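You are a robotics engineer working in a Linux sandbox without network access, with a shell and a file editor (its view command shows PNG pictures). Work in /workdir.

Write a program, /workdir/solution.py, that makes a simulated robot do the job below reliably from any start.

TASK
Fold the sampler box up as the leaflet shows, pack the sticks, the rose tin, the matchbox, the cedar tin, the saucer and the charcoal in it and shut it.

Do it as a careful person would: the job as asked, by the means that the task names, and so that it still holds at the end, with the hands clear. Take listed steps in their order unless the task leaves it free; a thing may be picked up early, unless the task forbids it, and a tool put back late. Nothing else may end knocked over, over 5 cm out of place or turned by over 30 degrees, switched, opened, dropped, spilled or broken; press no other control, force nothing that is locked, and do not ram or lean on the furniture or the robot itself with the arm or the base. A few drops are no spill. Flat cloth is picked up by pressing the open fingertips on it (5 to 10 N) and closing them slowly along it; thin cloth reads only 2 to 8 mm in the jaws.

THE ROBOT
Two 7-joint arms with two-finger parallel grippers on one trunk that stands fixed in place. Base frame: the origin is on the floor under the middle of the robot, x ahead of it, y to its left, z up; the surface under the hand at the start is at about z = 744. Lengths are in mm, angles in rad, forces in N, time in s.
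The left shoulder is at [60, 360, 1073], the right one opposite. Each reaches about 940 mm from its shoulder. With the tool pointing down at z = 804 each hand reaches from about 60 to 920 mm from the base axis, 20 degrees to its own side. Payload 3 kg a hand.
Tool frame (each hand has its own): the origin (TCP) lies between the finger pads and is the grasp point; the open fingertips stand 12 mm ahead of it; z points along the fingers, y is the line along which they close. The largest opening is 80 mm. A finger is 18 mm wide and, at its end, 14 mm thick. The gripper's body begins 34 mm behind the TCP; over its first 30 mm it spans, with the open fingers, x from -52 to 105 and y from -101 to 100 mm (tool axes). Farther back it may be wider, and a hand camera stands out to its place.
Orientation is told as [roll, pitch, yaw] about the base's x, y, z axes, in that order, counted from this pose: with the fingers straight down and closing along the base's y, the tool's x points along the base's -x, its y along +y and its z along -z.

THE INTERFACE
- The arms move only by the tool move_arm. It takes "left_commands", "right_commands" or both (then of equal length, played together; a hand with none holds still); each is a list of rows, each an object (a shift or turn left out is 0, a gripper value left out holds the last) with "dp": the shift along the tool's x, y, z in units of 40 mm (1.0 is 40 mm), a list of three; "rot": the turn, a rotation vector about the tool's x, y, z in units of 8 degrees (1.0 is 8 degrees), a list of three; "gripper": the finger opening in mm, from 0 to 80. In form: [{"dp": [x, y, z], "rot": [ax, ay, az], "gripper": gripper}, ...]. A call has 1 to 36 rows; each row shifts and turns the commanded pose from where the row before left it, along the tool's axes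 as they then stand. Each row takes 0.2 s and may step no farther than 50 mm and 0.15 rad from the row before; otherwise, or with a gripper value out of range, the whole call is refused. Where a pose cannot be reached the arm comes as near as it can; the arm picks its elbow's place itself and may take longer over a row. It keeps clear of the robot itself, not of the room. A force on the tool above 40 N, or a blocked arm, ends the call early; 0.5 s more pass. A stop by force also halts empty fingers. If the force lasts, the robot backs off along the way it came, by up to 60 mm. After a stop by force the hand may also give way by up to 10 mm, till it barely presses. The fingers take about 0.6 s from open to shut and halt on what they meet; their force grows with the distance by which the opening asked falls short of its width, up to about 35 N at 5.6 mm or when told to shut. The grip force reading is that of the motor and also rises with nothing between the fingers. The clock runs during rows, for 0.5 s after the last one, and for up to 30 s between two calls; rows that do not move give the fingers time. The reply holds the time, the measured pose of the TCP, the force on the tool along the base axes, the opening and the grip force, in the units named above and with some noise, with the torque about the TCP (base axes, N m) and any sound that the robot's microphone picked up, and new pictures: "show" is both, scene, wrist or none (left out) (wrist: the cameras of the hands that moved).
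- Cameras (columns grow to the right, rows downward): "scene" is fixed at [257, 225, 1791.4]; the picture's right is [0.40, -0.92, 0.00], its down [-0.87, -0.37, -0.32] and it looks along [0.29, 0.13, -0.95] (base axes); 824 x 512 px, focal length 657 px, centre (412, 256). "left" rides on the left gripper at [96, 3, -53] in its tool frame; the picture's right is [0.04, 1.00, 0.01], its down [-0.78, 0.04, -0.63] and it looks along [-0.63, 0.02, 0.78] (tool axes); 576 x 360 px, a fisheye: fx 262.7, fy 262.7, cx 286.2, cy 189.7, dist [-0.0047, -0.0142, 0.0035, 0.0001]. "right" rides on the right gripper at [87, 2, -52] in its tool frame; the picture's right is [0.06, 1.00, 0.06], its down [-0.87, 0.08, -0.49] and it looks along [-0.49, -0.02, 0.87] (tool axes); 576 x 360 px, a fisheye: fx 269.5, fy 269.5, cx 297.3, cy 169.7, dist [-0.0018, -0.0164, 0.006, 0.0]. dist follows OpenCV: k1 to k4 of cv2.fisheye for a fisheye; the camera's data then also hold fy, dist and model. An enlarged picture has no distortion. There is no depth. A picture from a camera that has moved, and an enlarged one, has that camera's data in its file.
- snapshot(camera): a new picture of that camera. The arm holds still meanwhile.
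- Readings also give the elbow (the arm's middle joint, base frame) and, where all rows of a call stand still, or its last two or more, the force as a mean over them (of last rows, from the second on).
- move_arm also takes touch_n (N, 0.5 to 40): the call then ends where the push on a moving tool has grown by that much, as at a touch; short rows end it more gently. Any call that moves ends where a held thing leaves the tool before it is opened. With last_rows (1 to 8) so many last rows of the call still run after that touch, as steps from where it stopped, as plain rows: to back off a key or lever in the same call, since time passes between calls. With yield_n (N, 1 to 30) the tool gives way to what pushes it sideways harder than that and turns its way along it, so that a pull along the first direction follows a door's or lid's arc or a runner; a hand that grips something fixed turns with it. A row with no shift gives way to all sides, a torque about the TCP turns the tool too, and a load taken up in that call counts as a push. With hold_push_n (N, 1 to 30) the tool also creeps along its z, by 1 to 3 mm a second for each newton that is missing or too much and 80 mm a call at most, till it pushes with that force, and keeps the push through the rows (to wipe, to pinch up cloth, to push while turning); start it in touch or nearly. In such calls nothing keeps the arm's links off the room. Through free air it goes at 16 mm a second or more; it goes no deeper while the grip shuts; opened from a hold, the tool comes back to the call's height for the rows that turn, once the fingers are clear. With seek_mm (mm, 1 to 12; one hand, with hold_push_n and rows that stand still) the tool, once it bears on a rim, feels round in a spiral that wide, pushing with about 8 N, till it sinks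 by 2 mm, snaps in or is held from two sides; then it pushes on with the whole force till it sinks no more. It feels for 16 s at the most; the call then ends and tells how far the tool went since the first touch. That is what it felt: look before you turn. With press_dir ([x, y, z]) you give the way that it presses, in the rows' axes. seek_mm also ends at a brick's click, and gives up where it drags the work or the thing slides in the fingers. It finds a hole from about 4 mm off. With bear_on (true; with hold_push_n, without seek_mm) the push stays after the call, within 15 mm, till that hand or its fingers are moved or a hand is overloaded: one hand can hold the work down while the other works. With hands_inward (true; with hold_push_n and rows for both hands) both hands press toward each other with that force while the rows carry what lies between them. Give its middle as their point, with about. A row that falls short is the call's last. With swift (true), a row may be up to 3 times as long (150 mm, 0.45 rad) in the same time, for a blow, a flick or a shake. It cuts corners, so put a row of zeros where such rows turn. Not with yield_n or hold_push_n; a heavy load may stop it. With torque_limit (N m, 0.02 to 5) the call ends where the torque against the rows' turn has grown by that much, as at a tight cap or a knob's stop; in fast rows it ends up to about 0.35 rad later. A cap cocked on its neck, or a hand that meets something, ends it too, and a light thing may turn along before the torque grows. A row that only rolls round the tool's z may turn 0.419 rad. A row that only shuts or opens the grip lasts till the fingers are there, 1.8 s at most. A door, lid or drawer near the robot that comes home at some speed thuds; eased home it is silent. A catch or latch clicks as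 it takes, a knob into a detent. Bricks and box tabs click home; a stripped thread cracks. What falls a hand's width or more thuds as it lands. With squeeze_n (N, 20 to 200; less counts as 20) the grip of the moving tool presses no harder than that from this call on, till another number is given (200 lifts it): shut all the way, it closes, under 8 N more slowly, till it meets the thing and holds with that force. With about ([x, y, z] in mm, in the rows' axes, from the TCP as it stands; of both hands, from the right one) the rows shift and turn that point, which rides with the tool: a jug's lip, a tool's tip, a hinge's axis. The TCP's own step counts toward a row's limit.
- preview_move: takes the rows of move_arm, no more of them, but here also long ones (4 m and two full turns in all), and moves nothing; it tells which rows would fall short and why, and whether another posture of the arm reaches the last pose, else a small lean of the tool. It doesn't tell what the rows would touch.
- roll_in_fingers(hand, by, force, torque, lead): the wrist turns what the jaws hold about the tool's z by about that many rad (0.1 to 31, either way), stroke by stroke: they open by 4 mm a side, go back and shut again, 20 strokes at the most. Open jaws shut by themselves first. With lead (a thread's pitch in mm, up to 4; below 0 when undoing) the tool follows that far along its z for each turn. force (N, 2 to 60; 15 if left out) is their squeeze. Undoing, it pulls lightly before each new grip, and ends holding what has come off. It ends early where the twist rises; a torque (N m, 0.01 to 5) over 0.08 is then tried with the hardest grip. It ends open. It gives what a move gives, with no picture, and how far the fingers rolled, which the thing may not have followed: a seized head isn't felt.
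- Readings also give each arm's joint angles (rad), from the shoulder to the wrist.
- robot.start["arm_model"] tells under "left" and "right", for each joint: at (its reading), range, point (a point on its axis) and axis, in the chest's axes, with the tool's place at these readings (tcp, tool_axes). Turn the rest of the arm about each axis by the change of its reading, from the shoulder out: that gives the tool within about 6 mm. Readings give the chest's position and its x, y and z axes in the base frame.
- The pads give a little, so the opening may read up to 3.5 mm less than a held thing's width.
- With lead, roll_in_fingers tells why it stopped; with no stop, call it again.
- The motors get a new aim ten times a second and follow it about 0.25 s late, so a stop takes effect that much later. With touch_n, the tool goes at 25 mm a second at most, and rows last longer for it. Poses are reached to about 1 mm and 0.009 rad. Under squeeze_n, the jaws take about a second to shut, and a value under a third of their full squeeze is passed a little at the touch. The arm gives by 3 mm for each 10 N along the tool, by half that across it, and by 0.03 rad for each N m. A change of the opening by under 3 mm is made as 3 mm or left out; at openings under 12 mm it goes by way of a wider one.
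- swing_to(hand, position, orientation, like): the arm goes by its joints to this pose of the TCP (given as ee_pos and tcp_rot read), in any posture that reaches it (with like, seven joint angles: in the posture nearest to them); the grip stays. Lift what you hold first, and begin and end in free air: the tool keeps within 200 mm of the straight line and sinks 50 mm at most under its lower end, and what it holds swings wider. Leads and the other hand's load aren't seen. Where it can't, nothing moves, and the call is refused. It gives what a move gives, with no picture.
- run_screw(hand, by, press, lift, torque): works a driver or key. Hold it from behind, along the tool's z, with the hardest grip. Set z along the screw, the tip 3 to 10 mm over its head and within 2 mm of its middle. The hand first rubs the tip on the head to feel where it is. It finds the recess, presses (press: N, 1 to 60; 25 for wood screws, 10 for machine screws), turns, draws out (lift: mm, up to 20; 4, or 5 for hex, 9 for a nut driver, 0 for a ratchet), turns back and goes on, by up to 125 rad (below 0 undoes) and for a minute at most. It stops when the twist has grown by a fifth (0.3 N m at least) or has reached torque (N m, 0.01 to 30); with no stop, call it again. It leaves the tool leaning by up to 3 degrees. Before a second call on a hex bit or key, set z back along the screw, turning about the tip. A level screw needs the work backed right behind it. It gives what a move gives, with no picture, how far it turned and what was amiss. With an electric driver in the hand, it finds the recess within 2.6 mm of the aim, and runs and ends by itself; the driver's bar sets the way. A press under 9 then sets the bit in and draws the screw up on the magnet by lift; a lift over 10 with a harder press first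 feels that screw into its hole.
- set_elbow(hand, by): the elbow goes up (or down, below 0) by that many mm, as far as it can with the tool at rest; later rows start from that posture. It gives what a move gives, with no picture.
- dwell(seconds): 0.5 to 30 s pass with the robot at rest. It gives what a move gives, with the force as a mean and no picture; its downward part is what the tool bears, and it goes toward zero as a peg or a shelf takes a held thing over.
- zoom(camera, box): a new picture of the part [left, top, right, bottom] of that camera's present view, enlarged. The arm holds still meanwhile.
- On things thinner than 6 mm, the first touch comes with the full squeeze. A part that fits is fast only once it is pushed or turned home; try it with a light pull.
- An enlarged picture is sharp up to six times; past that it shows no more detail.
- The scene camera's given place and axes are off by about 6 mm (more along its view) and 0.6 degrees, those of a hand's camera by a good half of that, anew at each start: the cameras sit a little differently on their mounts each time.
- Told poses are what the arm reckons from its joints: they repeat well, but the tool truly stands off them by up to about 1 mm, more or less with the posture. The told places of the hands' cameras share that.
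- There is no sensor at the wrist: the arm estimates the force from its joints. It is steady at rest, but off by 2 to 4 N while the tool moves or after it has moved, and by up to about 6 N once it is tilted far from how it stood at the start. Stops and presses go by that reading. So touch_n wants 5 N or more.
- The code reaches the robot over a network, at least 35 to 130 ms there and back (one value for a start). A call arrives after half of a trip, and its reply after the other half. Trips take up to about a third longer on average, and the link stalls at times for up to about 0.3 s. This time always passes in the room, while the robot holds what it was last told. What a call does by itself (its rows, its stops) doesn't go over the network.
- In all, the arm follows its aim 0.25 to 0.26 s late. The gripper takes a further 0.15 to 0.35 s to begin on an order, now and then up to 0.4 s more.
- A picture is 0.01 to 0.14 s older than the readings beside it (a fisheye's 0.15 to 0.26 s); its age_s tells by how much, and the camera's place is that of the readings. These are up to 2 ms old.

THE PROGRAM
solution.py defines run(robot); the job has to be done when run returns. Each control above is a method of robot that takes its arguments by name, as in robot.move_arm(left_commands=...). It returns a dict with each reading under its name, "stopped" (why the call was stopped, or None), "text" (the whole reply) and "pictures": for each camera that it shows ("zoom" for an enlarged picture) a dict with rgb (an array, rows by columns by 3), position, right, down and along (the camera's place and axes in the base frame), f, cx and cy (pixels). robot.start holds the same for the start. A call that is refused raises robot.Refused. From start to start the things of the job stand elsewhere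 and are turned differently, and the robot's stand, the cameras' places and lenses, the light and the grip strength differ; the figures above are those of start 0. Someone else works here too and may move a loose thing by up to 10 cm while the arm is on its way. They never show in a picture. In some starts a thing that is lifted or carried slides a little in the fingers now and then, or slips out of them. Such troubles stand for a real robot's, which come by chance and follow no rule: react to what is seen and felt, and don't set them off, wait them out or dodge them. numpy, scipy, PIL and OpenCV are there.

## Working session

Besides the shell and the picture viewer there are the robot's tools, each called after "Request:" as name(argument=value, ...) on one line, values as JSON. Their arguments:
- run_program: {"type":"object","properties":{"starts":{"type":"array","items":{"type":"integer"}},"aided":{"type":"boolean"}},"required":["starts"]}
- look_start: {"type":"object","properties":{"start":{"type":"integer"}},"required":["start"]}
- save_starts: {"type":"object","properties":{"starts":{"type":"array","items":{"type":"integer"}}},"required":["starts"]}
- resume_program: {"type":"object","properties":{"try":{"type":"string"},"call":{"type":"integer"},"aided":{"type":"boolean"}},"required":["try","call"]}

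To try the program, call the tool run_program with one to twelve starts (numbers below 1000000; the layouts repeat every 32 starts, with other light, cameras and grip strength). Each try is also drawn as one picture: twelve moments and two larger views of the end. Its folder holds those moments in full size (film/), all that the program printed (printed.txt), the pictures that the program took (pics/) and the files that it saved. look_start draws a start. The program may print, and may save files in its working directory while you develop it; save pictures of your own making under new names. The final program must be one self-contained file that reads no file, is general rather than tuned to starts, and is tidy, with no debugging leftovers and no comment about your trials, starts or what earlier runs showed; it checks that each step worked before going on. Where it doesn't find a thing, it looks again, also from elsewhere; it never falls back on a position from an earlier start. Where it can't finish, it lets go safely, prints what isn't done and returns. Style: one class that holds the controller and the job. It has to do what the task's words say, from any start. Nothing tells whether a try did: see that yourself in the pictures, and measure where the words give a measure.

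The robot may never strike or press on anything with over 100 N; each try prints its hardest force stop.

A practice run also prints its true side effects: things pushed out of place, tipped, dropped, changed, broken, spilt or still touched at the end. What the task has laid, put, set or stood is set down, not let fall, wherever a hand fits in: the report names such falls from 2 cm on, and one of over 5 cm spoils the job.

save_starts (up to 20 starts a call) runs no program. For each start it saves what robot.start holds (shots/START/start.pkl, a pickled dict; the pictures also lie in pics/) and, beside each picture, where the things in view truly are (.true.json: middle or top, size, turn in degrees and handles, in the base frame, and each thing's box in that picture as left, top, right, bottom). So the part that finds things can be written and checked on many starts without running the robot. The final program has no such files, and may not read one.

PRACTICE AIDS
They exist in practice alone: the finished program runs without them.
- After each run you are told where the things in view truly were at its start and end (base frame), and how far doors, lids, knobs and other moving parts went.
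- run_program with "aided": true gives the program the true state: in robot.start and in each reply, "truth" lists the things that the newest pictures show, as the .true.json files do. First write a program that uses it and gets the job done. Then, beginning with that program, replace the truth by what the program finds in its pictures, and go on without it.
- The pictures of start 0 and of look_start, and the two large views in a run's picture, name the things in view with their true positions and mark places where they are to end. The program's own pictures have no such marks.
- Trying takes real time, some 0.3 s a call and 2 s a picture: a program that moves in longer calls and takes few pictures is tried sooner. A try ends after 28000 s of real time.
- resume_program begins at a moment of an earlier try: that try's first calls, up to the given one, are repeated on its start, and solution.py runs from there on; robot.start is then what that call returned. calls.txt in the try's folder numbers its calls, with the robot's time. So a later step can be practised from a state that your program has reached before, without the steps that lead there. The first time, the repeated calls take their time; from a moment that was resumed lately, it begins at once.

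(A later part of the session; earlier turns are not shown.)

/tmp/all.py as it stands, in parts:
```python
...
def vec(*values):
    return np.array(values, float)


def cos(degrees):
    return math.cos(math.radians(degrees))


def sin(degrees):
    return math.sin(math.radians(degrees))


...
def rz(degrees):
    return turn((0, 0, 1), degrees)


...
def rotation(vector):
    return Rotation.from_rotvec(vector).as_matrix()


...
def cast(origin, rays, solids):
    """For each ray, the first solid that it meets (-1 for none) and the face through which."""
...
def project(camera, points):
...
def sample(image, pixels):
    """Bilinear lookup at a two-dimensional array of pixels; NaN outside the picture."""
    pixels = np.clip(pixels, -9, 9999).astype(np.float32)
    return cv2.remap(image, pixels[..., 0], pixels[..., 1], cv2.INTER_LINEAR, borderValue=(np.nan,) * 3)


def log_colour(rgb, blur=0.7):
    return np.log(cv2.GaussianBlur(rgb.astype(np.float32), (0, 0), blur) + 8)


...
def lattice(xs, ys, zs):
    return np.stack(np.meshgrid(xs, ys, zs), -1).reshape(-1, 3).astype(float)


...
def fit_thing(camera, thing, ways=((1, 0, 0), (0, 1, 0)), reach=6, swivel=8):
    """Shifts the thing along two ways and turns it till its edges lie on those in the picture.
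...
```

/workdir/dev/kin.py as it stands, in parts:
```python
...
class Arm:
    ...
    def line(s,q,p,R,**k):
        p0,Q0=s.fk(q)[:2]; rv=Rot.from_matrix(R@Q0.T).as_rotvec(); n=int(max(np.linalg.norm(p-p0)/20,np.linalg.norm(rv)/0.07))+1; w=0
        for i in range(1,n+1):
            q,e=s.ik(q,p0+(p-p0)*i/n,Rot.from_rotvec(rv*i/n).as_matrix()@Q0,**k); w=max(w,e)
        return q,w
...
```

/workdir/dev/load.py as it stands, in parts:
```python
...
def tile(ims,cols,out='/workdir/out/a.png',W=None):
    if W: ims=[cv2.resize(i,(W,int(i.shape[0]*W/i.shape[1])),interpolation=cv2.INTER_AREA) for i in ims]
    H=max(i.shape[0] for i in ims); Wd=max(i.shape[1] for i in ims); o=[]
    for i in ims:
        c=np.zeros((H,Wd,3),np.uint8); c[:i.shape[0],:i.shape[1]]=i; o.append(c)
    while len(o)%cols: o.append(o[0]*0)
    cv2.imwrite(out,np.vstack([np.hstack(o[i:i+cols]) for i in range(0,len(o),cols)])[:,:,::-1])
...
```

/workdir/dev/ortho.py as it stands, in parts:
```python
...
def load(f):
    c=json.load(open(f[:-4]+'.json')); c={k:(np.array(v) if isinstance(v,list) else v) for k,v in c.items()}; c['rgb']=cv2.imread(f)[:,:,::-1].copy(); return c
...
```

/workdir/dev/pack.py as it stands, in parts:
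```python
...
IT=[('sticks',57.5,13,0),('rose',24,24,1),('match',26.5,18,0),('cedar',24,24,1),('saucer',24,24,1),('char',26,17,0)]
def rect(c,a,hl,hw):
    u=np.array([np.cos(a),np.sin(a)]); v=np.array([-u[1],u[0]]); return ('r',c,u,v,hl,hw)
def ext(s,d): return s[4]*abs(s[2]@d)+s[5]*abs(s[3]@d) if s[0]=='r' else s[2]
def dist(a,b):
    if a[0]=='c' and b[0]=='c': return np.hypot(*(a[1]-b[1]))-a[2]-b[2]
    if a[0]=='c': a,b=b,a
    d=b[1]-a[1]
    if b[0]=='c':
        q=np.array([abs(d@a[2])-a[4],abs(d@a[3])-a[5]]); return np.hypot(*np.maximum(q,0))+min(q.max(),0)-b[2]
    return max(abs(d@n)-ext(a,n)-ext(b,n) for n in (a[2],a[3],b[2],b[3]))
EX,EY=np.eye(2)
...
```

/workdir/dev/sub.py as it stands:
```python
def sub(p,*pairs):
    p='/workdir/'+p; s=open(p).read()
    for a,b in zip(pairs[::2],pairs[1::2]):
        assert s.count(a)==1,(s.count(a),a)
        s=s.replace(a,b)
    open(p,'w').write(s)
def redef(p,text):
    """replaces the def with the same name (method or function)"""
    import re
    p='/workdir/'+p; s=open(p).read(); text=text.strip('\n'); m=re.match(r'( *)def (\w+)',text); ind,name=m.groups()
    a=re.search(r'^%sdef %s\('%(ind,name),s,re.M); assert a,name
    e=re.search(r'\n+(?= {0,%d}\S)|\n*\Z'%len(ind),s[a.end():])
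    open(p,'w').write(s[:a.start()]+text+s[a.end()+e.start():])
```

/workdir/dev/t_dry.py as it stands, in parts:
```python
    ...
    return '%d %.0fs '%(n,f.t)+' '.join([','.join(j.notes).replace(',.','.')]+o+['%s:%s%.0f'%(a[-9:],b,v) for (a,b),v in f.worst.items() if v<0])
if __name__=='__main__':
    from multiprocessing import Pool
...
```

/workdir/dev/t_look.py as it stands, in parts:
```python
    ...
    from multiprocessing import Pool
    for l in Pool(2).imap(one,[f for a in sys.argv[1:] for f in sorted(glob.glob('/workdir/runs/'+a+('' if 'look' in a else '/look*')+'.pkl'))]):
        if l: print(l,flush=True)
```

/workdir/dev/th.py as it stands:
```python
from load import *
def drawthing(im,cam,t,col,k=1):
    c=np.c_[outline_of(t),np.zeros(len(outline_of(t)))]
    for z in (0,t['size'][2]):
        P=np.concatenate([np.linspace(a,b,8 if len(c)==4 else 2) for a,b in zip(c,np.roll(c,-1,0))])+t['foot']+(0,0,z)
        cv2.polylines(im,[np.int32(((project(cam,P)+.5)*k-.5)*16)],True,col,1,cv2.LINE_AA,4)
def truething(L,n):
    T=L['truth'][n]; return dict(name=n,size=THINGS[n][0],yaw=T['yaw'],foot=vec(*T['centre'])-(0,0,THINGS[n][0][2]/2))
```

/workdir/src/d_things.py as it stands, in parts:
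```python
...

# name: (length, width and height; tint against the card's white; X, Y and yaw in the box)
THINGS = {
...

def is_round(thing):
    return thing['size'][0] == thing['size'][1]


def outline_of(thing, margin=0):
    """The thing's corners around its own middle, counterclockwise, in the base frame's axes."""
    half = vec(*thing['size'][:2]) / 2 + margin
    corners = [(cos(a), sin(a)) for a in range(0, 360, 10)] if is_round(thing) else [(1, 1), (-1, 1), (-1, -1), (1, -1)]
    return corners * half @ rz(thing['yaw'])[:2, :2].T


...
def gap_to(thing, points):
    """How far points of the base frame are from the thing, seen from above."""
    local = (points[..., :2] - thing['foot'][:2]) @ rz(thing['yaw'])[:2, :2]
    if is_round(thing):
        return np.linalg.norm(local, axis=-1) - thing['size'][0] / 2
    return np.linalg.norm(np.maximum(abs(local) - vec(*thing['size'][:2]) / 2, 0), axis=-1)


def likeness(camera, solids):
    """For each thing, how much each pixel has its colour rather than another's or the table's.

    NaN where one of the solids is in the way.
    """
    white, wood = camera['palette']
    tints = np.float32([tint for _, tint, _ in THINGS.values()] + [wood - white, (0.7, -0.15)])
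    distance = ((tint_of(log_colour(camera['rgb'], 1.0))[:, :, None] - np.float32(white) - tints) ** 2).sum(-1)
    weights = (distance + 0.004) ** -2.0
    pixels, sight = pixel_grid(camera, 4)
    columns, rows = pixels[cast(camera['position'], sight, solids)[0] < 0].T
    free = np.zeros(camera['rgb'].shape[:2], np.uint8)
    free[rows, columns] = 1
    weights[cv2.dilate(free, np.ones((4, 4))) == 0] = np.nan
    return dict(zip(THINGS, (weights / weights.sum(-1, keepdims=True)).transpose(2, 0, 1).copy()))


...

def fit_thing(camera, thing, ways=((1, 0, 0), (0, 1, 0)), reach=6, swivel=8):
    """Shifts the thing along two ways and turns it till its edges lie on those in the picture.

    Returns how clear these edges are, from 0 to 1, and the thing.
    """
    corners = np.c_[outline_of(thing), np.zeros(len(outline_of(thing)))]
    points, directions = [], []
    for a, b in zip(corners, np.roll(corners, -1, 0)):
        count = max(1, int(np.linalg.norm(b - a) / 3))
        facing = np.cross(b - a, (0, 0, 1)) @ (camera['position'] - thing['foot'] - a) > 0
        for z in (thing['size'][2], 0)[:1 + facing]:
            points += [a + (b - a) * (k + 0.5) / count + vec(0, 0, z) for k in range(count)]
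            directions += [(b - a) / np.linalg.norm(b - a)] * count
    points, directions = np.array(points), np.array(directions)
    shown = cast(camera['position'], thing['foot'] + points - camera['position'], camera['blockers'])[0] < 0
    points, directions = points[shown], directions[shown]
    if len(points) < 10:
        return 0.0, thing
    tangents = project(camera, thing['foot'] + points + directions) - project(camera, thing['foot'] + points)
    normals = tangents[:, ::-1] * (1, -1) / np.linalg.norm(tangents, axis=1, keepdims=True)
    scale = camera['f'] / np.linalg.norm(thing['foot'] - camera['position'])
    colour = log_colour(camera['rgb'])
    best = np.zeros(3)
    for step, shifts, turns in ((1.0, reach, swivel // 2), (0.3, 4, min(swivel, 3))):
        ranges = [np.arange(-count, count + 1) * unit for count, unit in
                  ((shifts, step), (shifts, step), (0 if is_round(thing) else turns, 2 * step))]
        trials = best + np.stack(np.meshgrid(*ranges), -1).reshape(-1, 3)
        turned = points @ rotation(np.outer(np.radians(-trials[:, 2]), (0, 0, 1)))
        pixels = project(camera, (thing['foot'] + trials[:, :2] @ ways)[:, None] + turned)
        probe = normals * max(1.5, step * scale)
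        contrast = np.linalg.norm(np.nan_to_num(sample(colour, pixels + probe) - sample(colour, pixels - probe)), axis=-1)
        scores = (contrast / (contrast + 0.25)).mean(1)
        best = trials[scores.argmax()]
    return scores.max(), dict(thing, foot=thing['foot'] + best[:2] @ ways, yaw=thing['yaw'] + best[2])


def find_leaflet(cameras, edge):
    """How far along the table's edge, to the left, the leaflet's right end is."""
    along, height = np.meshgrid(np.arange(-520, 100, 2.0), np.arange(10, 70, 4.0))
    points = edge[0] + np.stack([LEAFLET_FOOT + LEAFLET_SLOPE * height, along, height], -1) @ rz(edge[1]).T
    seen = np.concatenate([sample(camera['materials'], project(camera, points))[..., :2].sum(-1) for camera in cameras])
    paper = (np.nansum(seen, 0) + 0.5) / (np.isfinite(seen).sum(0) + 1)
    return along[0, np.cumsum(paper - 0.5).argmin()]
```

Request:
resume_program(try="074_start21", call=295, aided=true)

```text
start 21: the program ran to its end; ended at 573 s after 135 calls; force stops 0; side effects: none; picture: runs/075_start21/film.png
truly, at the start (base frame, mm): sampler box middle [635.0, -20.0, 747.0], turned -4.0 degrees; sticks middle [550.0, -409.0, 756.0], turned -29.0 degrees; sampler box inside top [635.0, -18.0, 749.0], turned -4.0 degrees; rose tin middle [682.0, -443.0, 757.0], turned 38.0 degrees; matchbox middle [483.0, -472.0, 754.0], turned -109.0 degrees; cedar tin middle [712.0, -346.0, 757.0], turned 123.0 degrees; saucer middle [565.0, -300.0, 754.0], turned -157.0 degrees; charcoal middle [839.0, -440.0, 756.0], turned 105.0 degrees; sampler box left side middle [524.0, -12.0, 747.0], turned to 0.0 degrees (shut 90.0, open 0.0); sampler box left front ear middle [516.0, -124.0, 747.0], turned to -0.0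 degrees (shut 90.0, open 0.0); sampler box left back ear middle [532.0, 99.0, 747.0], turned to 0.0 degrees (shut 90.0, open 0.0); sampler box front wall middle [627.0, -131.0, 747.0], turned to -0.0 degrees (shut 90.0, open 0.0); sampler box wall top middle [625.0, -158.0, 747.0], turned to -0.0 degrees (shut 90.0, open 0.0); sampler box inner wall middle [623.0, -186.0, 747.0], turned to 0.0 degrees (shut 90.0, open 0.0); sampler box back wall middle [643.0, 91.0, 747.0], turned to -0.0 degrees (shut 90.0, open 0.0); sampler box left lid wing middle [550.0, 208.0, 747.0], turned to 0.0 degrees (shut 90.0, open 0.0)
truly, at the end (base frame, mm): sampler box middle [566.0, -7.0, 747.0], turned -10.0 degrees; sticks middle [563.0, 57.0, 759.0], turned -10.0 degrees; sampler box inside top [566.0, -5.0, 749.0], turned -10.0 degrees; rose tin middle [526.0, -45.0, 760.0], turned 29.0 degrees; matchbox middle [603.0, -45.0, 757.0], turned -159.0 degrees; cedar tin middle [614.0, 7.0, 760.0], turned -176.0 degrees; saucer middle [566.0, -9.0, 757.0], turned 117.0 degrees; charcoal middle [839.0, -440.0, 756.0], turned 105.0 degrees; sampler box wall top middle [552.0, -89.0, 797.0], turned to 88.9 degrees (shut 90.0, open 0.0); sampler box front wall middle [551.0, -92.0, 772.0], turned to 89.4 degrees (shut 90.0, open 0.0); sampler box inner wall middle [552.0, -85.0, 772.0], turned to 90.3 degrees (shut 90.0, open 0.0); sampler box right side middle [651.0, -22.0, 772.0], turned to 89.2 degrees (shut 90.0, open 0.0); green leaf bowl middle [625.0, 468.0, 761.0], turned -119.0 degrees; sampler box left side middle [480.0, 8.0, 772.0], turned to 89.2 degrees (shut 90.0, open 0.0); sampler box right back ear middle [638.0, 62.0, 772.0], turned to 95.9 degrees (shut 90.0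, open 0.0); box leaflet middle [881.0, -90.0, 879.0], turned -99.0 degrees
truly, parts that move: sampler box left side turns from 90 (shut) to 0 (open) degrees: 0 at the start, 0 to 89.2 on the way, 89.2 at the end; sampler box left front ear turns from 90 (shut) to 0 (open) degrees: -0 at the start, -0 to 90 on the way, 89.6 at the end; sampler box left back ear turns from 90 (shut) to 0 (open) degrees: 0 at the start, 0 to 96.3 on the way, 95.5 at the end; sampler box front wall turns from 90 (shut) to 0 (open) degrees: -0 at the start, -0 to 90.4 on the way, 89.4 at the end; sampler box wall top turns from 90 (shut) to 0 (open) degrees: -0 at the start, -0 to 89.8 on the way, 88.9 at the end; sampler box inner wall turns from 90 (shut) to 0 (open) degrees: 0 at the start, 0 to 90.9 on the way, 90.3 at the end; sampler box back wall turns from 90 (shut) to 0 (open) degrees: -0 at the start, -0 to 86.9 on the way, 0.5 at the end; sampler box left lid wing turns from 90 (shut) to 0 (open) degrees: 0 at the start, 0 to 172 on the way, 91.5 at the end
pack things: the saucer does not come down in its place
pack things: not seen: saucer
```

```bash
cd /workdir; dev/lg 1 | cut -c1-230; M=1 FROM="== shut" dev/lg 1
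```

```text
#### runs/075_start21
== pack_things MARK 295 0s
  S #307 sti[0.7 -1.3 -0.1]y0 ros[1.8 -2.0 -0.1] mat[1.2 -0.8 -0.1]y0 ced[1.9 -1.0 -0.1] sau[0.9 -2.2 -0.1] cha[1.5 -0.7 -0.1]y-0
  A #310 r sti[0.2 -0.7 -0.1]y0 mv1
  H #316 sticks [0.3 0.6 0.0] tilt 0 w25.0
  H #318 sticks [0.9 1.1 0.2] tilt 0 w25.0
  P #325 sti[0.4 0.6 -0.1]y-0
  L #326 pack_things:5 0.84 mv[-1 -0 -0] err[1.9 -0.8 -0.6] y0.0 FW=89 WT=90 IW=90 lid=4? flap=56? NS=89 NFE=90 NBE=96 NWg=91? FS=89 FFE=90 FBE=96 FWg=91?
  A #330 r ros[0.9 -1.1 -0.1] mv1
  H #336 rose tin [-0.4 -0.7 -0.7] tilt 0 w47.4
  H #338 rose tin [0.1 -0.6 -0.5] tilt 0 w47.0
  P #345 ros[0.8 -0.1 -0.1]
  L #346 pack_things:5 0.93 mv[1 0 0] err[1.1 -1.2 -0.6] y-0.2
  A #349 r mat[1.1 -0.1 -0.1]y1 mv1
  H #355 matchbox [-0.1 -0.3 0.1] tilt 0 w35.5
  H #357 matchbox [-0.1 -0.8 -0.3] tilt 0 w35.5
  P #364 mat[0.1 -0.3 -0.1]y1
  L #365 pack_things:5 0.71 mv[-1 0 -0] err[1.9 -1.6 -0.6] y-0.0
  A #369 r ced[0.3 -1.2 -0.1] mv2
  H #375 cedar tin [1.4 0.0 -0.5] tilt 0 w47.0
  H #377 cedar tin [0.9 -0.2 -0.2] tilt 0 w47.0
  P #384 ced[-0.3 -0.4 -0.1]
  L #385 pack_things:5 0.80 mv[-0 -1 0] err[1.9 -0.9 -0.6] y-0.1
  A #388 r sau[1.2 -0.7 -0.1] mv2
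  H #394 saucer [1.3 -0.9 -0.2] tilt 0 w46.7
  H #396 saucer [-1.2 -1.0 -0.2] tilt 0 w46.7
!! SETBACK the saucer does not come down in its place [('pack_things', 1660), ('pack', 1856), ('pack', 1650)]
  L #401 setback  err[1.9 -0.9 -0.6] y-0.1
  L #411 review:7 0.80 mv[0 -0 -0] err[1.5 -0.7 -0.6] y-0.1 WT=109(89) IW=84(90) lid=4 flap=56 NWg=84(92) FWg=91
  S #424 cha[1.6 -1.0 -0.1]y-0
!! SETBACK not seen: saucer [('pack_things', 1658), ('spot_things', 1841), ('spot_things', 1486)]
  L #427 setback  err[1.5 -0.7 -0.6] y-0.1
!! FAIL RuntimeError('dev stop') [('attempt', 1756), ('let_go', 1853)]
  ! q left [-2.454, 1.079, 2.002, 2.656, -0.972, 1.319, 0.234]
  ! q right [-1.253, 0.492, 1.653, 2.154, -0.559, 1.101, -0.73]
  L #430 fail  err[1.5 -0.7 -0.6] y-0.1
pack things: the saucer does not come down in its place
pack things: not seen: saucer
#### runs/075_start21
pack things: the saucer does not come down in its place
pack things: not seen: saucer
```

```bash
cd /workdir; grep "carry:2[5-9]" runs/075_start21/log.txt | cut -c1-100; dev/py <<'E'
from th import *
ims=[]
for f in ('held336','held338','held355','held357','held375','held377','took392','held394','held396'):
    L=pickle.load(open(f'../runs/075_start21/{f}.pkl','rb')); c=L['view']; im=c['rgb'].copy()
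    ims.append(im)
L=pickle.load(open(f'../runs/075_start21/look401.pkl','rb')); ims.append(L['views'][1]['rgb'])
L=pickle.load(open(f'../runs/075_start21/look411.pkl','rb')); ims+=[v['rgb'] for v in L['views']]
tile(ims,3)
E
```

```text
    m #319 carry:25 r[-14 63 35] F[1 0 0] w25.0 c372
    m #320 carry:26 r[-13 62 13] F[-0 1 1] w25.0 c378
    m #321 carry:26 r[-13 62 10] F[-1 2 1] w25.0 c378
    m #322 carry:29 r[-13 62 10] F[-1 2 2] w31.0 c378
    m #339 carry:25 r[-32 -43 35] F[1 1 0] w47.0 c451
    m #340 carry:26 r[-31 -43 12] F[-1 1 0] w47.0 c456
    m #341 carry:26 r[-31 -43 9] F[-1 1 1] w47.0 c456
    m #342 carry:29 r[-31 -43 9] F[-0 1 1] w53.1 c456
    m #358 carry:25 r[43 -31 35] F[2 1 0] w35.5 c436
    m #359 carry:26 r[43 -31 12] F[1 1 1] w35.5 c440
    m #360 carry:26 r[43 -31 9] F[1 1 2] w35.5 c441
    m #361 carry:29 r[43 -31 9] F[1 1 2] w41.3 c441
    m #378 carry:25 r[45 21 35] F[1 1 0] w47.0 c429
    m #379 carry:26 r[46 21 12] F[1 1 1] w47.0 c433
    m #380 carry:26 r[46 21 9] F[1 1 2] w47.0 c434
    m #381 carry:29 r[46 21 9] F[1 1 1] w53.1 c434
    m #397 carry:25 r[1 -3 34] F[1 2 0] w46.7 c423
    m #398 carry:26 r[2 -2 25] F[1 2 2] w46.7 c423
```

View /workdir/out/a.png

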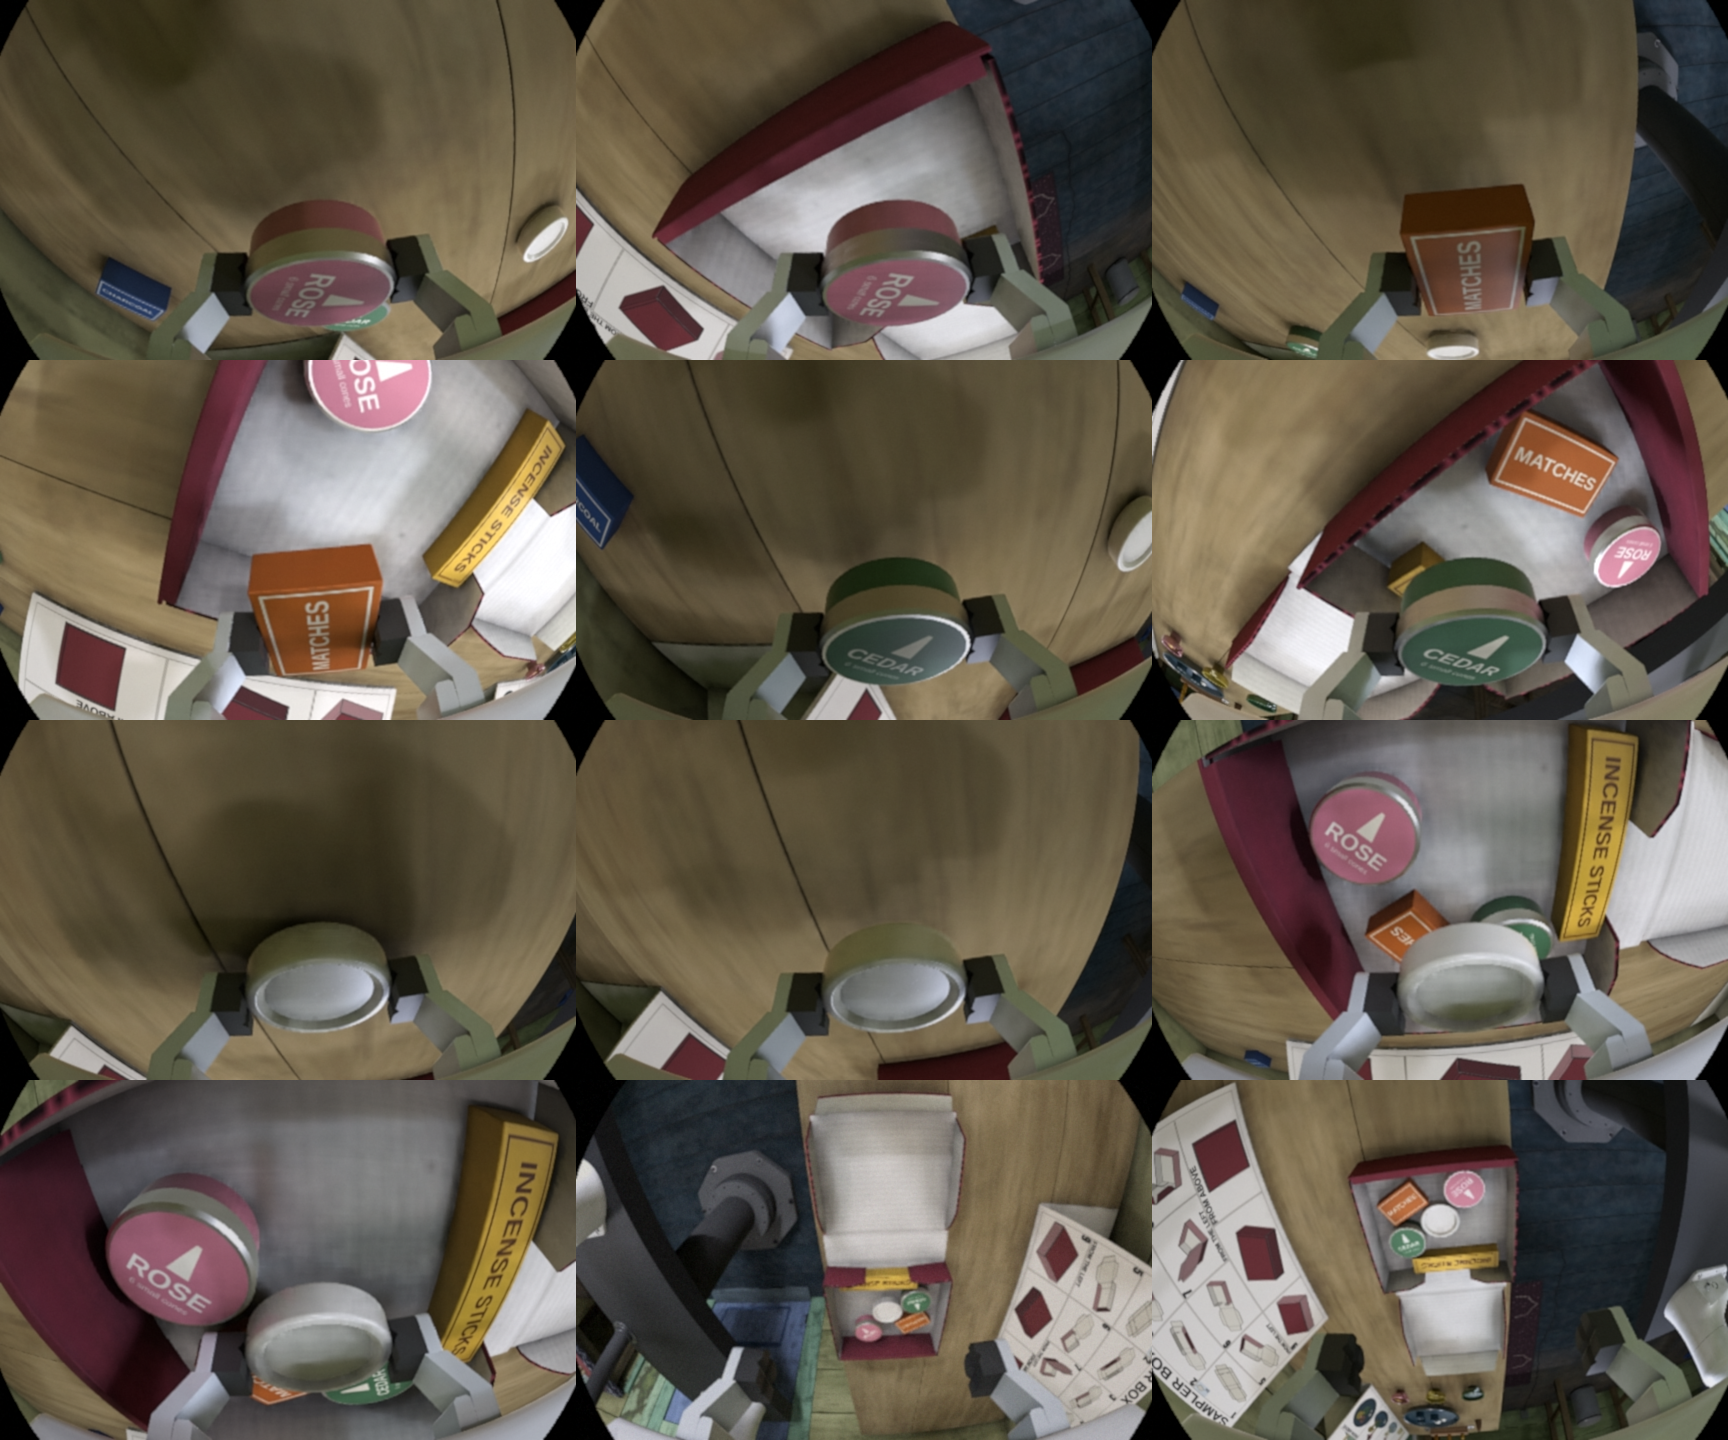

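```bash
cd /workdir; cat dev/pack.py
```

```text
import numpy as np, sys, time
from scipy.optimize import minimize
# name, half length (across the jaws' x), half width (closing), round
IT=[('sticks',57.5,13,0),('rose',24,24,1),('match',26.5,18,0),('cedar',24,24,1),('saucer',24,24,1),('char',26,17,0)]
def rect(c,a,hl,hw):
    u=np.array([np.cos(a),np.sin(a)]); v=np.array([-u[1],u[0]]); return ('r',c,u,v,hl,hw)
def ext(s,d): return s[4]*abs(s[2]@d)+s[5]*abs(s[3]@d) if s[0]=='r' else s[2]
def dist(a,b):
    if a[0]=='c' and b[0]=='c': return np.hypot(*(a[1]-b[1]))-a[2]-b[2]
    if a[0]=='c': a,b=b,a
    d=b[1]-a[1]
    if b[0]=='c':
        q=np.array([abs(d@a[2])-a[4],abs(d@a[3])-a[5]]); return np.hypot(*np.maximum(q,0))+min(q.max(),0)-b[2]
    return max(abs(d@n)-ext(a,n)-ext(b,n) for n in (a[2],a[3],b[2],b[3]))
EX,EY=np.eye(2)
def cons(x,order):
    g=[];S=[]
    for i in order:
        n,hl,hw,r=IT[i]; c=x[3*i:3*i+2]; a=x[3*i+2]/30
        s=('c',c,hl) if r else rect(c,a,hl,hw); v=np.array([-np.sin(a),np.cos(a)])
        g+=[79-c[0]-ext(s,EX),79+c[0]-ext(s,EX),77-c[1]-ext(s,EY),c[1]+70-ext(s,EY)]
        F=[rect(c+k*v*(hw+9.5),a,9,7) for k in (-1,1)]
        for k in (-1,1):
            f=rect(c+k*v*(hw+15.5),a,10,13); g+=[87-abs(f[1][0])-ext(f,EX),f[1][1]+80-ext(f,EY)]
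            g+=[dist(f,rect(np.array([m*60,95.]),0,35,13))+2 for m in (-1,1)]
        for o in S: g+=[dist(s,o)]+[dist(f,o)+2 for f in F]
        S.append(s)
    return np.array(g)-x[-1]
rng=np.random.default_rng(int(sys.argv[1])); best=-9; t=time.time(); order=list(range(6))
while time.time()-t<240:
    x=np.r_[np.c_[rng.uniform(-50,50,(6,2)),rng.uniform(0,94,6)].ravel(),-5]
    x[:3]=[(0,55,0),(0,-40,0),(0,0,0),(0,0,47),(45,0,47)][rng.integers(5)]
    r=minimize(lambda x:-x[-1],x,jac=lambda x:-np.eye(19)[-1],constraints=dict(type='ineq',fun=cons,args=(order,)),method='SLSQP',options=dict(maxiter=70))
    m=cons(r.x,order).min()+r.x[-1]
    if m>best-0.3: best=max(best,m); print('%.1f'%m,[(IT[i][0],round(r.x[3*i]),round(r.x[3*i+1]),round(np.degrees(r.x[3*i+2]/30)%180)) for i in order],flush=True)
```

```bash
cd /workdir/dev; python3 - <<'E'
s=open('pack.py').read().split('def cons')[0]
s+='''
def cons(x,order):
    g=[];S=[];m=x[-1]
    for i in order:
        n,hl,hw,r=IT[i]; a=x[5*i+2]/30; v=np.array([-np.sin(a),np.cos(a)])
        for share,need in ((1,m),(.5,1),(0,1.5)):
            c=x[5*i:5*i+2]+share*x[5*i+3:5*i+5]
            s=('c',c,hl) if r else rect(c,a,hl,hw); h=[]
            if share==0: g+=[76.5-c[0]-ext(s,EX),76.5+c[0]-ext(s,EX),76-c[1]-ext(s,EY),c[1]+68-ext(s,EY)]
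            if share==1: h+=[85-c[0]-ext(s,EX),85+c[0]-ext(s,EX),77-c[1]-ext(s,EY),c[1]+78-ext(s,EY)]
            F=[rect(c+k*v*(hw+7+(share==0)),a,9,7) for k in (-1,1)]
            if share!=.5:
                for k in (-1,1):
                    f=rect(c+k*v*(hw+13+(share==0)),a,10,13); h+=[85-f[1][0]-ext(f,EX),85+f[1][0]-ext(f,EX),f[1][1]+78-ext(f,EY)]
                    h+=[dist(f,rect(np.array([q*60,90.]),0,34,13)) for q in (-1,1)]
            for o in S: h+=[dist(s,o)]+[dist(f,o) for f in F]
            g+=[k-need for k in h]
        S.append(s)
    return np.array(g)
rng=np.random.default_rng(int(sys.argv[1])); best=-9; t=time.time(); order=list(range(6))
W=np.r_[np.tile([0,0,0,1,1],6),0]*2e-4
while time.time()-t<400:
    x=np.r_[np.c_[rng.uniform(-50,50,(6,2)),rng.uniform(0,94,6),np.zeros((6,2))].ravel(),-5]
    x[:3]=[(0,55,0),(10,55,0),(-10,55,0),(0,-40,0),(45,0,47)][rng.integers(5)]
    r=minimize(lambda x:-x[-1]+W@x**2,x,jac=lambda x:-np.eye(31)[-1]+2*W*x,constraints=dict(type='ineq',fun=cons,args=(order,)),method='SLSQP',options=dict(maxiter=50))
    m=r.x[-1]
    if cons(r.x,order).min()>-.3 and m>best-0.5: best=max(best,m); print('%.1f'%m,[(IT[i][0],*np.round(r.x[5*i:5*i+2]).astype(int).tolist(),round(np.degrees(r.x[5*i+2]/30)%180),*np.round(r.x[5*i+3:5*i+5]).astype(int).tolist()) for i in order],flush=True)
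'''
open('pack2.py','w').write(s)
E
for k in 1 2; do OMP_NUM_THREADS=1 python3 pack2.py $k > /tmp/p$k.txt & done; wait; cat /tmp/p?.txt | sort -rn | head -8
```

```text
6.4 [('sticks', -2, 63, 0, 0, -5), ('rose', -53, 9, 21, 1, -4), ('match', 45, 18, 140, -4, -5), ('cedar', -4, 1, 5, 3, -9), ('saucer', -29, -44, 73, 1, -4), ('char', 33, -42, 90, 2, -4)]
5.6 [('sticks', 14, 63, 0, -5, -5), ('rose', 24, -44, 116, -5, 3), ('match', 42, 17, 128, -3, -4), ('cedar', -4, 5, 169, -5, -1), ('saucer', -52, 17, 6, -3, 4), ('char', -38, -42, 90, 1, -4)]
```

```bash
cd /workdir/dev; sed -i 's/<400/<1500/' pack2.py; (OMP_NUM_THREADS=1 nice python3 pack2.py 3 > /tmp/p3.txt &) ; ./py <<'E'
from th import *
ims=[]
for f in sorted(glob.glob('../runs/075_start21/at*.pkl'))+['../runs/075_start21/spot307.pkl']:
    L=pickle.load(open(f,'rb')); c=L['view']; t=L.get('thing') or fit_thing(c,truething(L,'charcoal'))[1]
    u,v=np.meshgrid(np.arange(-64,64,.2),np.arange(-30,30,.2)); P=t['foot']+np.stack([u,v,0*u+t['size'][2]],-1)@rz(t['yaw']).T
    im=np.uint8(np.nan_to_num(sample(np.float32(c['rgb']),project(c,P))))
    for k in range(-60,61,5): cv2.line(im,(320+5*k,146),(320+5*k,154 if k%10 else 162),(0,255,0))
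    for k in range(-25,26,5): cv2.line(im,(316,150+5*k),(324 if k%10 else 332,150+5*k),(0,255,0))
    ims.append(im)
tile(ims,2)
E
```

```text
(no output)
```

View /workdir/out/a.png

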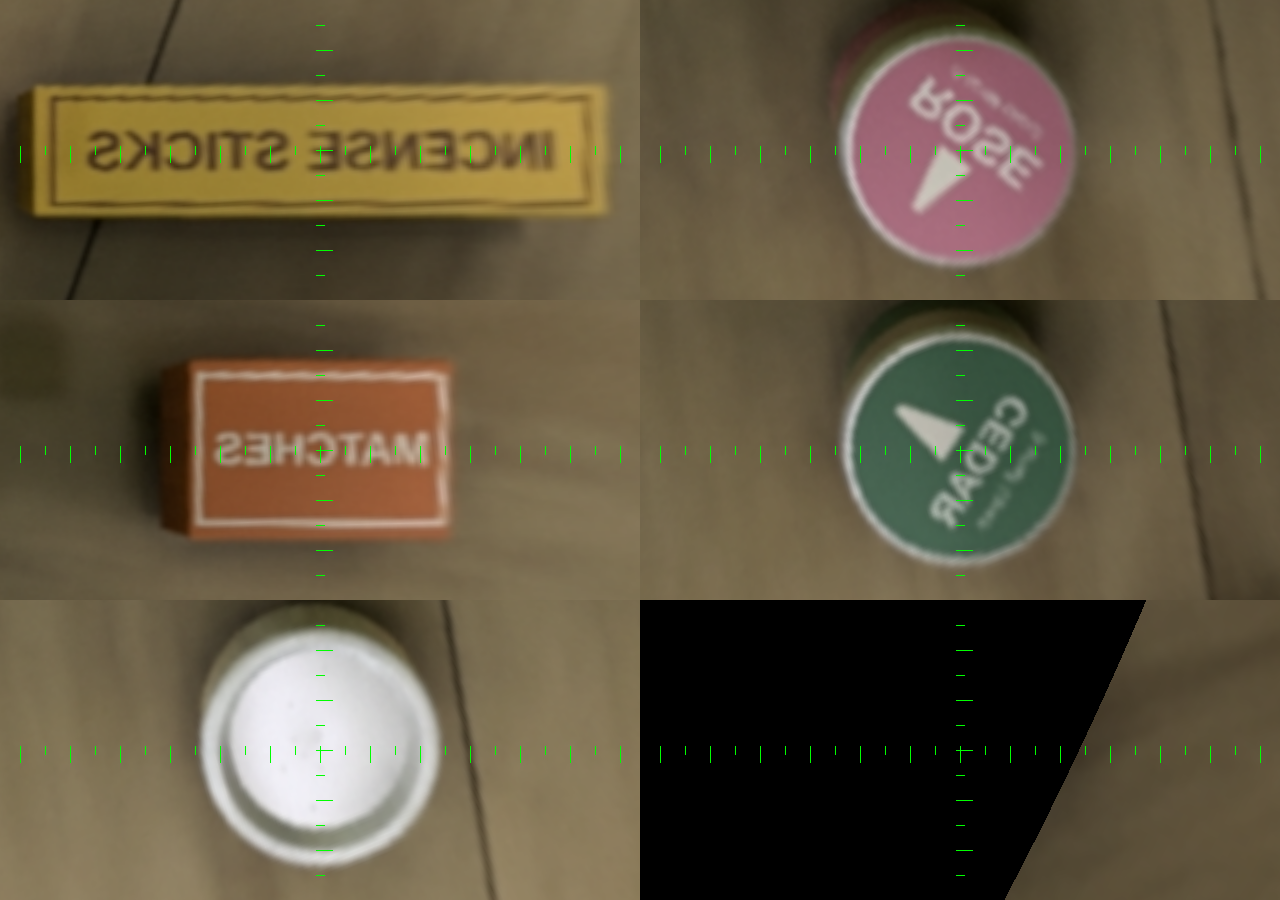

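```bash
cd /workdir/dev; ./py <<'E'
from sub import *
D='src/d_things.py'; G='src/g_pack.py'
s=open('../'+D).read(); a=s.index('# name: (length'); b=s.index('def is_round')
s=s[:a]+'''# name: (length, width and height; length and width of the frame or rim on top; tint against the card's white)
THINGS = {
    'sticks': ((115, 26, 20), (107.4, 21.2), (0.15, 0.75)),
    'rose tin': ((48, 48, 22), (44.6, 44.6), (0.32, -0.08)),
    'matchbox': ((53, 36, 16), (48.8, 29.5), (0.44, 0.47)),
    'cedar tin': ((48, 48, 22), (44.6, 44.6), (-0.25, 0.23)),
    'saucer': ((48, 48, 16), (41.3, 41.3), (0.0, 0.0)),
    'charcoal': ((52, 34, 20), (47.9, 27.9), (-0.23, -0.37)),
}
# name: (X and Y where it is lowered into the box; X and Y to which it is then slid; yaw).
# The places leave room for the fingers, and for the wings and the flap that come down later.
PLACES = {
    'sticks': ((-2, 58), (-2, 63), 0),
    'rose tin': ((-52, 5), (-53, 9), 21),
    'matchbox': ((41, 13), (45, 18), 140),
    'cedar tin': ((-1, -8), (-4, 1), 5),
    'saucer': ((-28, -48), (-29, -44), 73),
    'charcoal': ((35, -46), (33, -42), 90),
}


'''+s[b:]
open('../'+D,'w').write(s)
sub(D,"[tint for _, tint, _ in THINGS.values()]","[tint for _, _, tint in THINGS.values()]")
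sub(D,"def fit_thing(",'''def lines_of(thing, eye):
    """Points around the thing's foot, with their directions, along the edges and lines that show from `eye`."""
    points, directions = [], []
    for size, outermost in ((thing['size'], True), (THINGS[thing['name']][1], False)):
        corners = np.pad(outline_of(dict(thing, size=size)), ((0, 0), (0, 1)))
        for a, b in zip(corners, np.roll(corners, -1, 0)):
            count = max(1, int(np.linalg.norm(b - a) / 3))
            facing = outermost and np.cross(b - a, (0, 0, 1)) @ (eye - thing['foot'] - a) > 0
            for z in (thing['size'][2], 0)[:1 + facing]:
                points += [a + (b - a) * (k + 0.5) / count + vec(0, 0, z) for k in range(count)]
                directions += [(b - a) / np.linalg.norm(b - a)] * count
    return np.array(points), np.array(directions)


def fit_thing(''')
s=open('../'+D).read(); a=s.index("    corners = np.c_[outline_of(thing), np.zeros"); b=s.index("    shown = cast(")
s=s[:a]+"    points, directions = lines_of(thing, camera['position'])\n"+s[b:]
open('../'+D,'w').write(s)
sub(D,"""        contrast = np.linalg.norm(np.nan_to_num(sample(colour, pixels + probe) - sample(colour, pixels - probe)), axis=-1)
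""","""        across = np.array([sample(colour, pixels + side * probe) for side in (-1, 0, 1)])
        contrast = np.linalg.norm(np.nan_to_num(np.diff(across, axis=0)), axis=-1).sum(0)
""","max(1.5, step * scale)","max(1.2, 0.7 * step * scale)")
E
cat > t_fit.py <<'E'
# replays at*/held* fits
from th import *
def one(f):
    L=pickle.load(open(f,'rb')); c=L['view']; t=L['thing']; n=t['name']
    if n not in L['truth']: return None
    T=truething(L,n); r=np.random.default_rng(1); o=[]; t0=time.time()
    for k in range(3):
        if 'held' in f or 'took' in f:
            ways=np.array([np.cross(L['pose'][1][:,1],(0,0,1)),(0,0,1)]); s,g=fit_thing(c,dict(t,foot=t['foot']+(k>0)*r.uniform(-6,6,2)@ways),ways,10,0)
        else:
            ways=np.eye(3)[:2]; s,g=fit_thing(c,dict(t,foot=t['foot']+(k>0)*r.uniform(-4,4,2)@ways))
        o.append(ways@(g['foot']-T['foot']))
    return '%s %s %.2f %s spread %.1f tilt %d %.2fs'%(f[6:].replace('dir/runs/',''),n[:3],s,o[0],np.ptp(o,axis=0).max(),L['truth'][n]['tilt'],(time.time()-t0)/3),np.abs(o).max()
if __name__=='__main__':
    R=[one(f) for a in sys.argv[1:] for k in ('at','held') for f in sorted(glob.glob(f'/workdir/runs/{a}/{k}*.pkl'))]; R=[r for r in R if r]
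    for l,e in R:
        if e>float(os.environ.get('E',0)): print(l)
    print(len(R),'median',np.median([e for _,e in R]))
E
python3 t_fit.py '07[45]*'
```

```text
ir/runs/074_start21/at310.pkl sti 0.67 [0.  0.6] spread 0.4 tilt 0 0.08s
ir/runs/075_start21/at310.pkl sti 0.67 [0.2 0.4] spread 0.4 tilt 0 0.07s
ir/runs/075_start21/at330.pkl ros 0.60 [-0.4  1.6] spread 0.2 tilt 0 0.01s
ir/runs/075_start21/at349.pkl mat 0.65 [-1.8 -0. ] spread 0.5 tilt 0 0.05s
ir/runs/075_start21/at369.pkl ced 0.66 [-0.4  1.3] spread 0.2 tilt 0 0.01s
ir/runs/075_start21/at388.pkl sau 0.62 [-0.8  0.6] spread 0.1 tilt 0 0.01s
ir/runs/074_start21/held315.pkl sti 0.57 [ 3.4 -4.7] spread 0.3 tilt 0 0.01s
ir/runs/074_start21/held317.pkl sti 0.57 [ 3.6 -4.7] spread 6.9 tilt 0 0.01s
ir/runs/075_start21/held316.pkl sti 0.63 [ 1.  -1.1] spread 0.6 tilt 0 0.01s
ir/runs/075_start21/held318.pkl sti 0.59 [ 3.6 -5.2] spread 0.4 tilt 0 0.01s
ir/runs/075_start21/held336.pkl ros 0.53 [ 2.9 -1.7] spread 0.1 tilt 0 0.01s
ir/runs/075_start21/held338.pkl ros 0.59 [ 3.4 -1.5] spread 0.3 tilt 0 0.01s
ir/runs/075_start21/held355.pkl mat 0.65 [ 3.1 -2.5] spread 0.5 tilt 0 0.01s
ir/runs/075_start21/held357.pkl mat 0.67 [ 3.3 -3. ] spread 0.3 tilt 0 0.01s
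ir/runs/075_start21/held375.pkl ced 0.73 [ 4.  -1.8] spread 0.4 tilt 0 0.01s
ir/runs/075_start21/held377.pkl ced 0.65 [ 3.  -0.6] spread 0.6 tilt 0 0.01s
ir/runs/075_start21/held394.pkl sau 0.45 [ 6.9 -2.2] spread 16.1 tilt 0 0.01s
ir/runs/075_start21/held396.pkl sau 0.53 [-8.5 11. ] spread 2.0 tilt 0 0.01s
18 median 3.181993949449925
```

```bash
cd /workdir/dev; ./py <<'E'
from sub import *
D='src/d_things.py'; G='src/g_pack.py'
sub(D,"def find_leaflet(",'''def grain(rgb):
    """The direction of the edges at each pixel, as a vector of twice their angle, which light and shade leave alone."""
    colour = log_colour(rgb, 1.4)
    across, down = cv2.Sobel(colour, -1, 1, 0), cv2.Sobel(colour, -1, 0, 1)
    strength = (across ** 2 + down ** 2).sum(-1, keepdims=True) + 0.05
    return np.stack([(across ** 2 - down ** 2).sum(-1), (2 * across * down).sum(-1)], -1) / strength


def slide_of(camera, thing, jaw_axis, rgb):
    """How far a held thing has slid, level along the pads and upward, between its camera's picture and a later one."""
    half = vec(*thing['size'][:2]) / 2 + 1
    top = lattice(np.arange(-half[0], half[0] + 0.1), np.arange(-half[1], half[1] + 0.1), (thing['size'][2] - 12,))
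    middle = thing['foot'] + vec(0, 0, 12)
    top = top @ rz(thing['yaw']).T
    top = top[gap_to(thing, middle + top) < 1.5]
    then, now = np.nan_to_num(sample(grain(camera['rgb']), project(camera, middle + top[None]))), grain(rgb)
    ways = np.array([np.cross(jaw_axis, (0, 0, 1)), (0, 0, 1)])
    best = np.zeros(3)
    for trials, every in ((lattice(range(-12, 13), range(-14, 3), range(-12, 13, 3)), 7),
                          (lattice(*[np.arange(-1.2, 1.3, 0.4)] * 2, (-1.5, 0, 1.5)), 1)):
        trials = best + trials
        points = (middle + trials[:, :2] @ ways)[:, None] + top[::every] @ rotation(np.outer(np.radians(trials[:, 2]), jaw_axis))
        match = (np.nan_to_num(sample(now, project(camera, points))) * then[:, ::every]).sum((1, 2)) / (then[:, ::every] ** 2).sum()
        best = trials[(match - abs(trials) @ (0.004, 0.004, 0.003)).argmax()]
    return best, match.max()


def find_leaflet(''')
from th import *
for f in sorted(glob.glob('../runs/075*/took*.pkl')):
    L=pickle.load(open(f,'rb')); n=int(f[-7:-4]); t=L['thing']; W=lambda L:np.array([np.cross(L['pose'][1][:,1],(0,0,1)),(0,0,1)])@(truething(L,t['name'])['foot']-L['pose'][0])
    for g in [f[:-11]+'held%03d.pkl'%(n+k) for k in (2,4)]+(['../runs/074_start21/held315.pkl','../runs/074_start21/held317.pkl'] if n<320 else []):
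        M=pickle.load(open(g,'rb')); t0=time.time(); r=slide_of(L['view'],t,L['pose'][1][:,1],M['view']['rgb']); print(t['name'],r[0],'%.2f'%r[1],W(M)-W(L),'%.1fs'%(time.time()-t0))
E
```

```text
sticks [0. 0. 0.] 0.95 [0.4 0.5] 0.4s
sticks [0. 0. 0.] 0.83 [-0.2  0.3] 0.3s
sticks [0. 0. 0.] 0.95 [-0.6  0.6] 0.3s
sticks [-1. -3.  0.] 0.79 [-0.6 -3.7] 0.3s
rose tin [0. 0. 0.] 0.94 [-0.1  0.6] 0.2s
rose tin [ 0.4 -0.4  0. ] 0.79 [-0.6  0.4] 0.2s
matchbox [0. 0. 0.] 0.95 [0.6 0. ] 0.2s
matchbox [0. 0. 0.] 0.85 [0.6 0.4] 0.2s
cedar tin [0. 0. 0.] 0.96 [-0.3  0.6] 0.2s
cedar tin [0. 0. 0.] 0.84 [0.2 0.3] 0.2s
saucer [0. 0. 0.] 0.94 [-0.7  0.3] 0.2s
saucer [-0.2  0.   0. ] 0.52 [1.8 0.3] 0.2s
```

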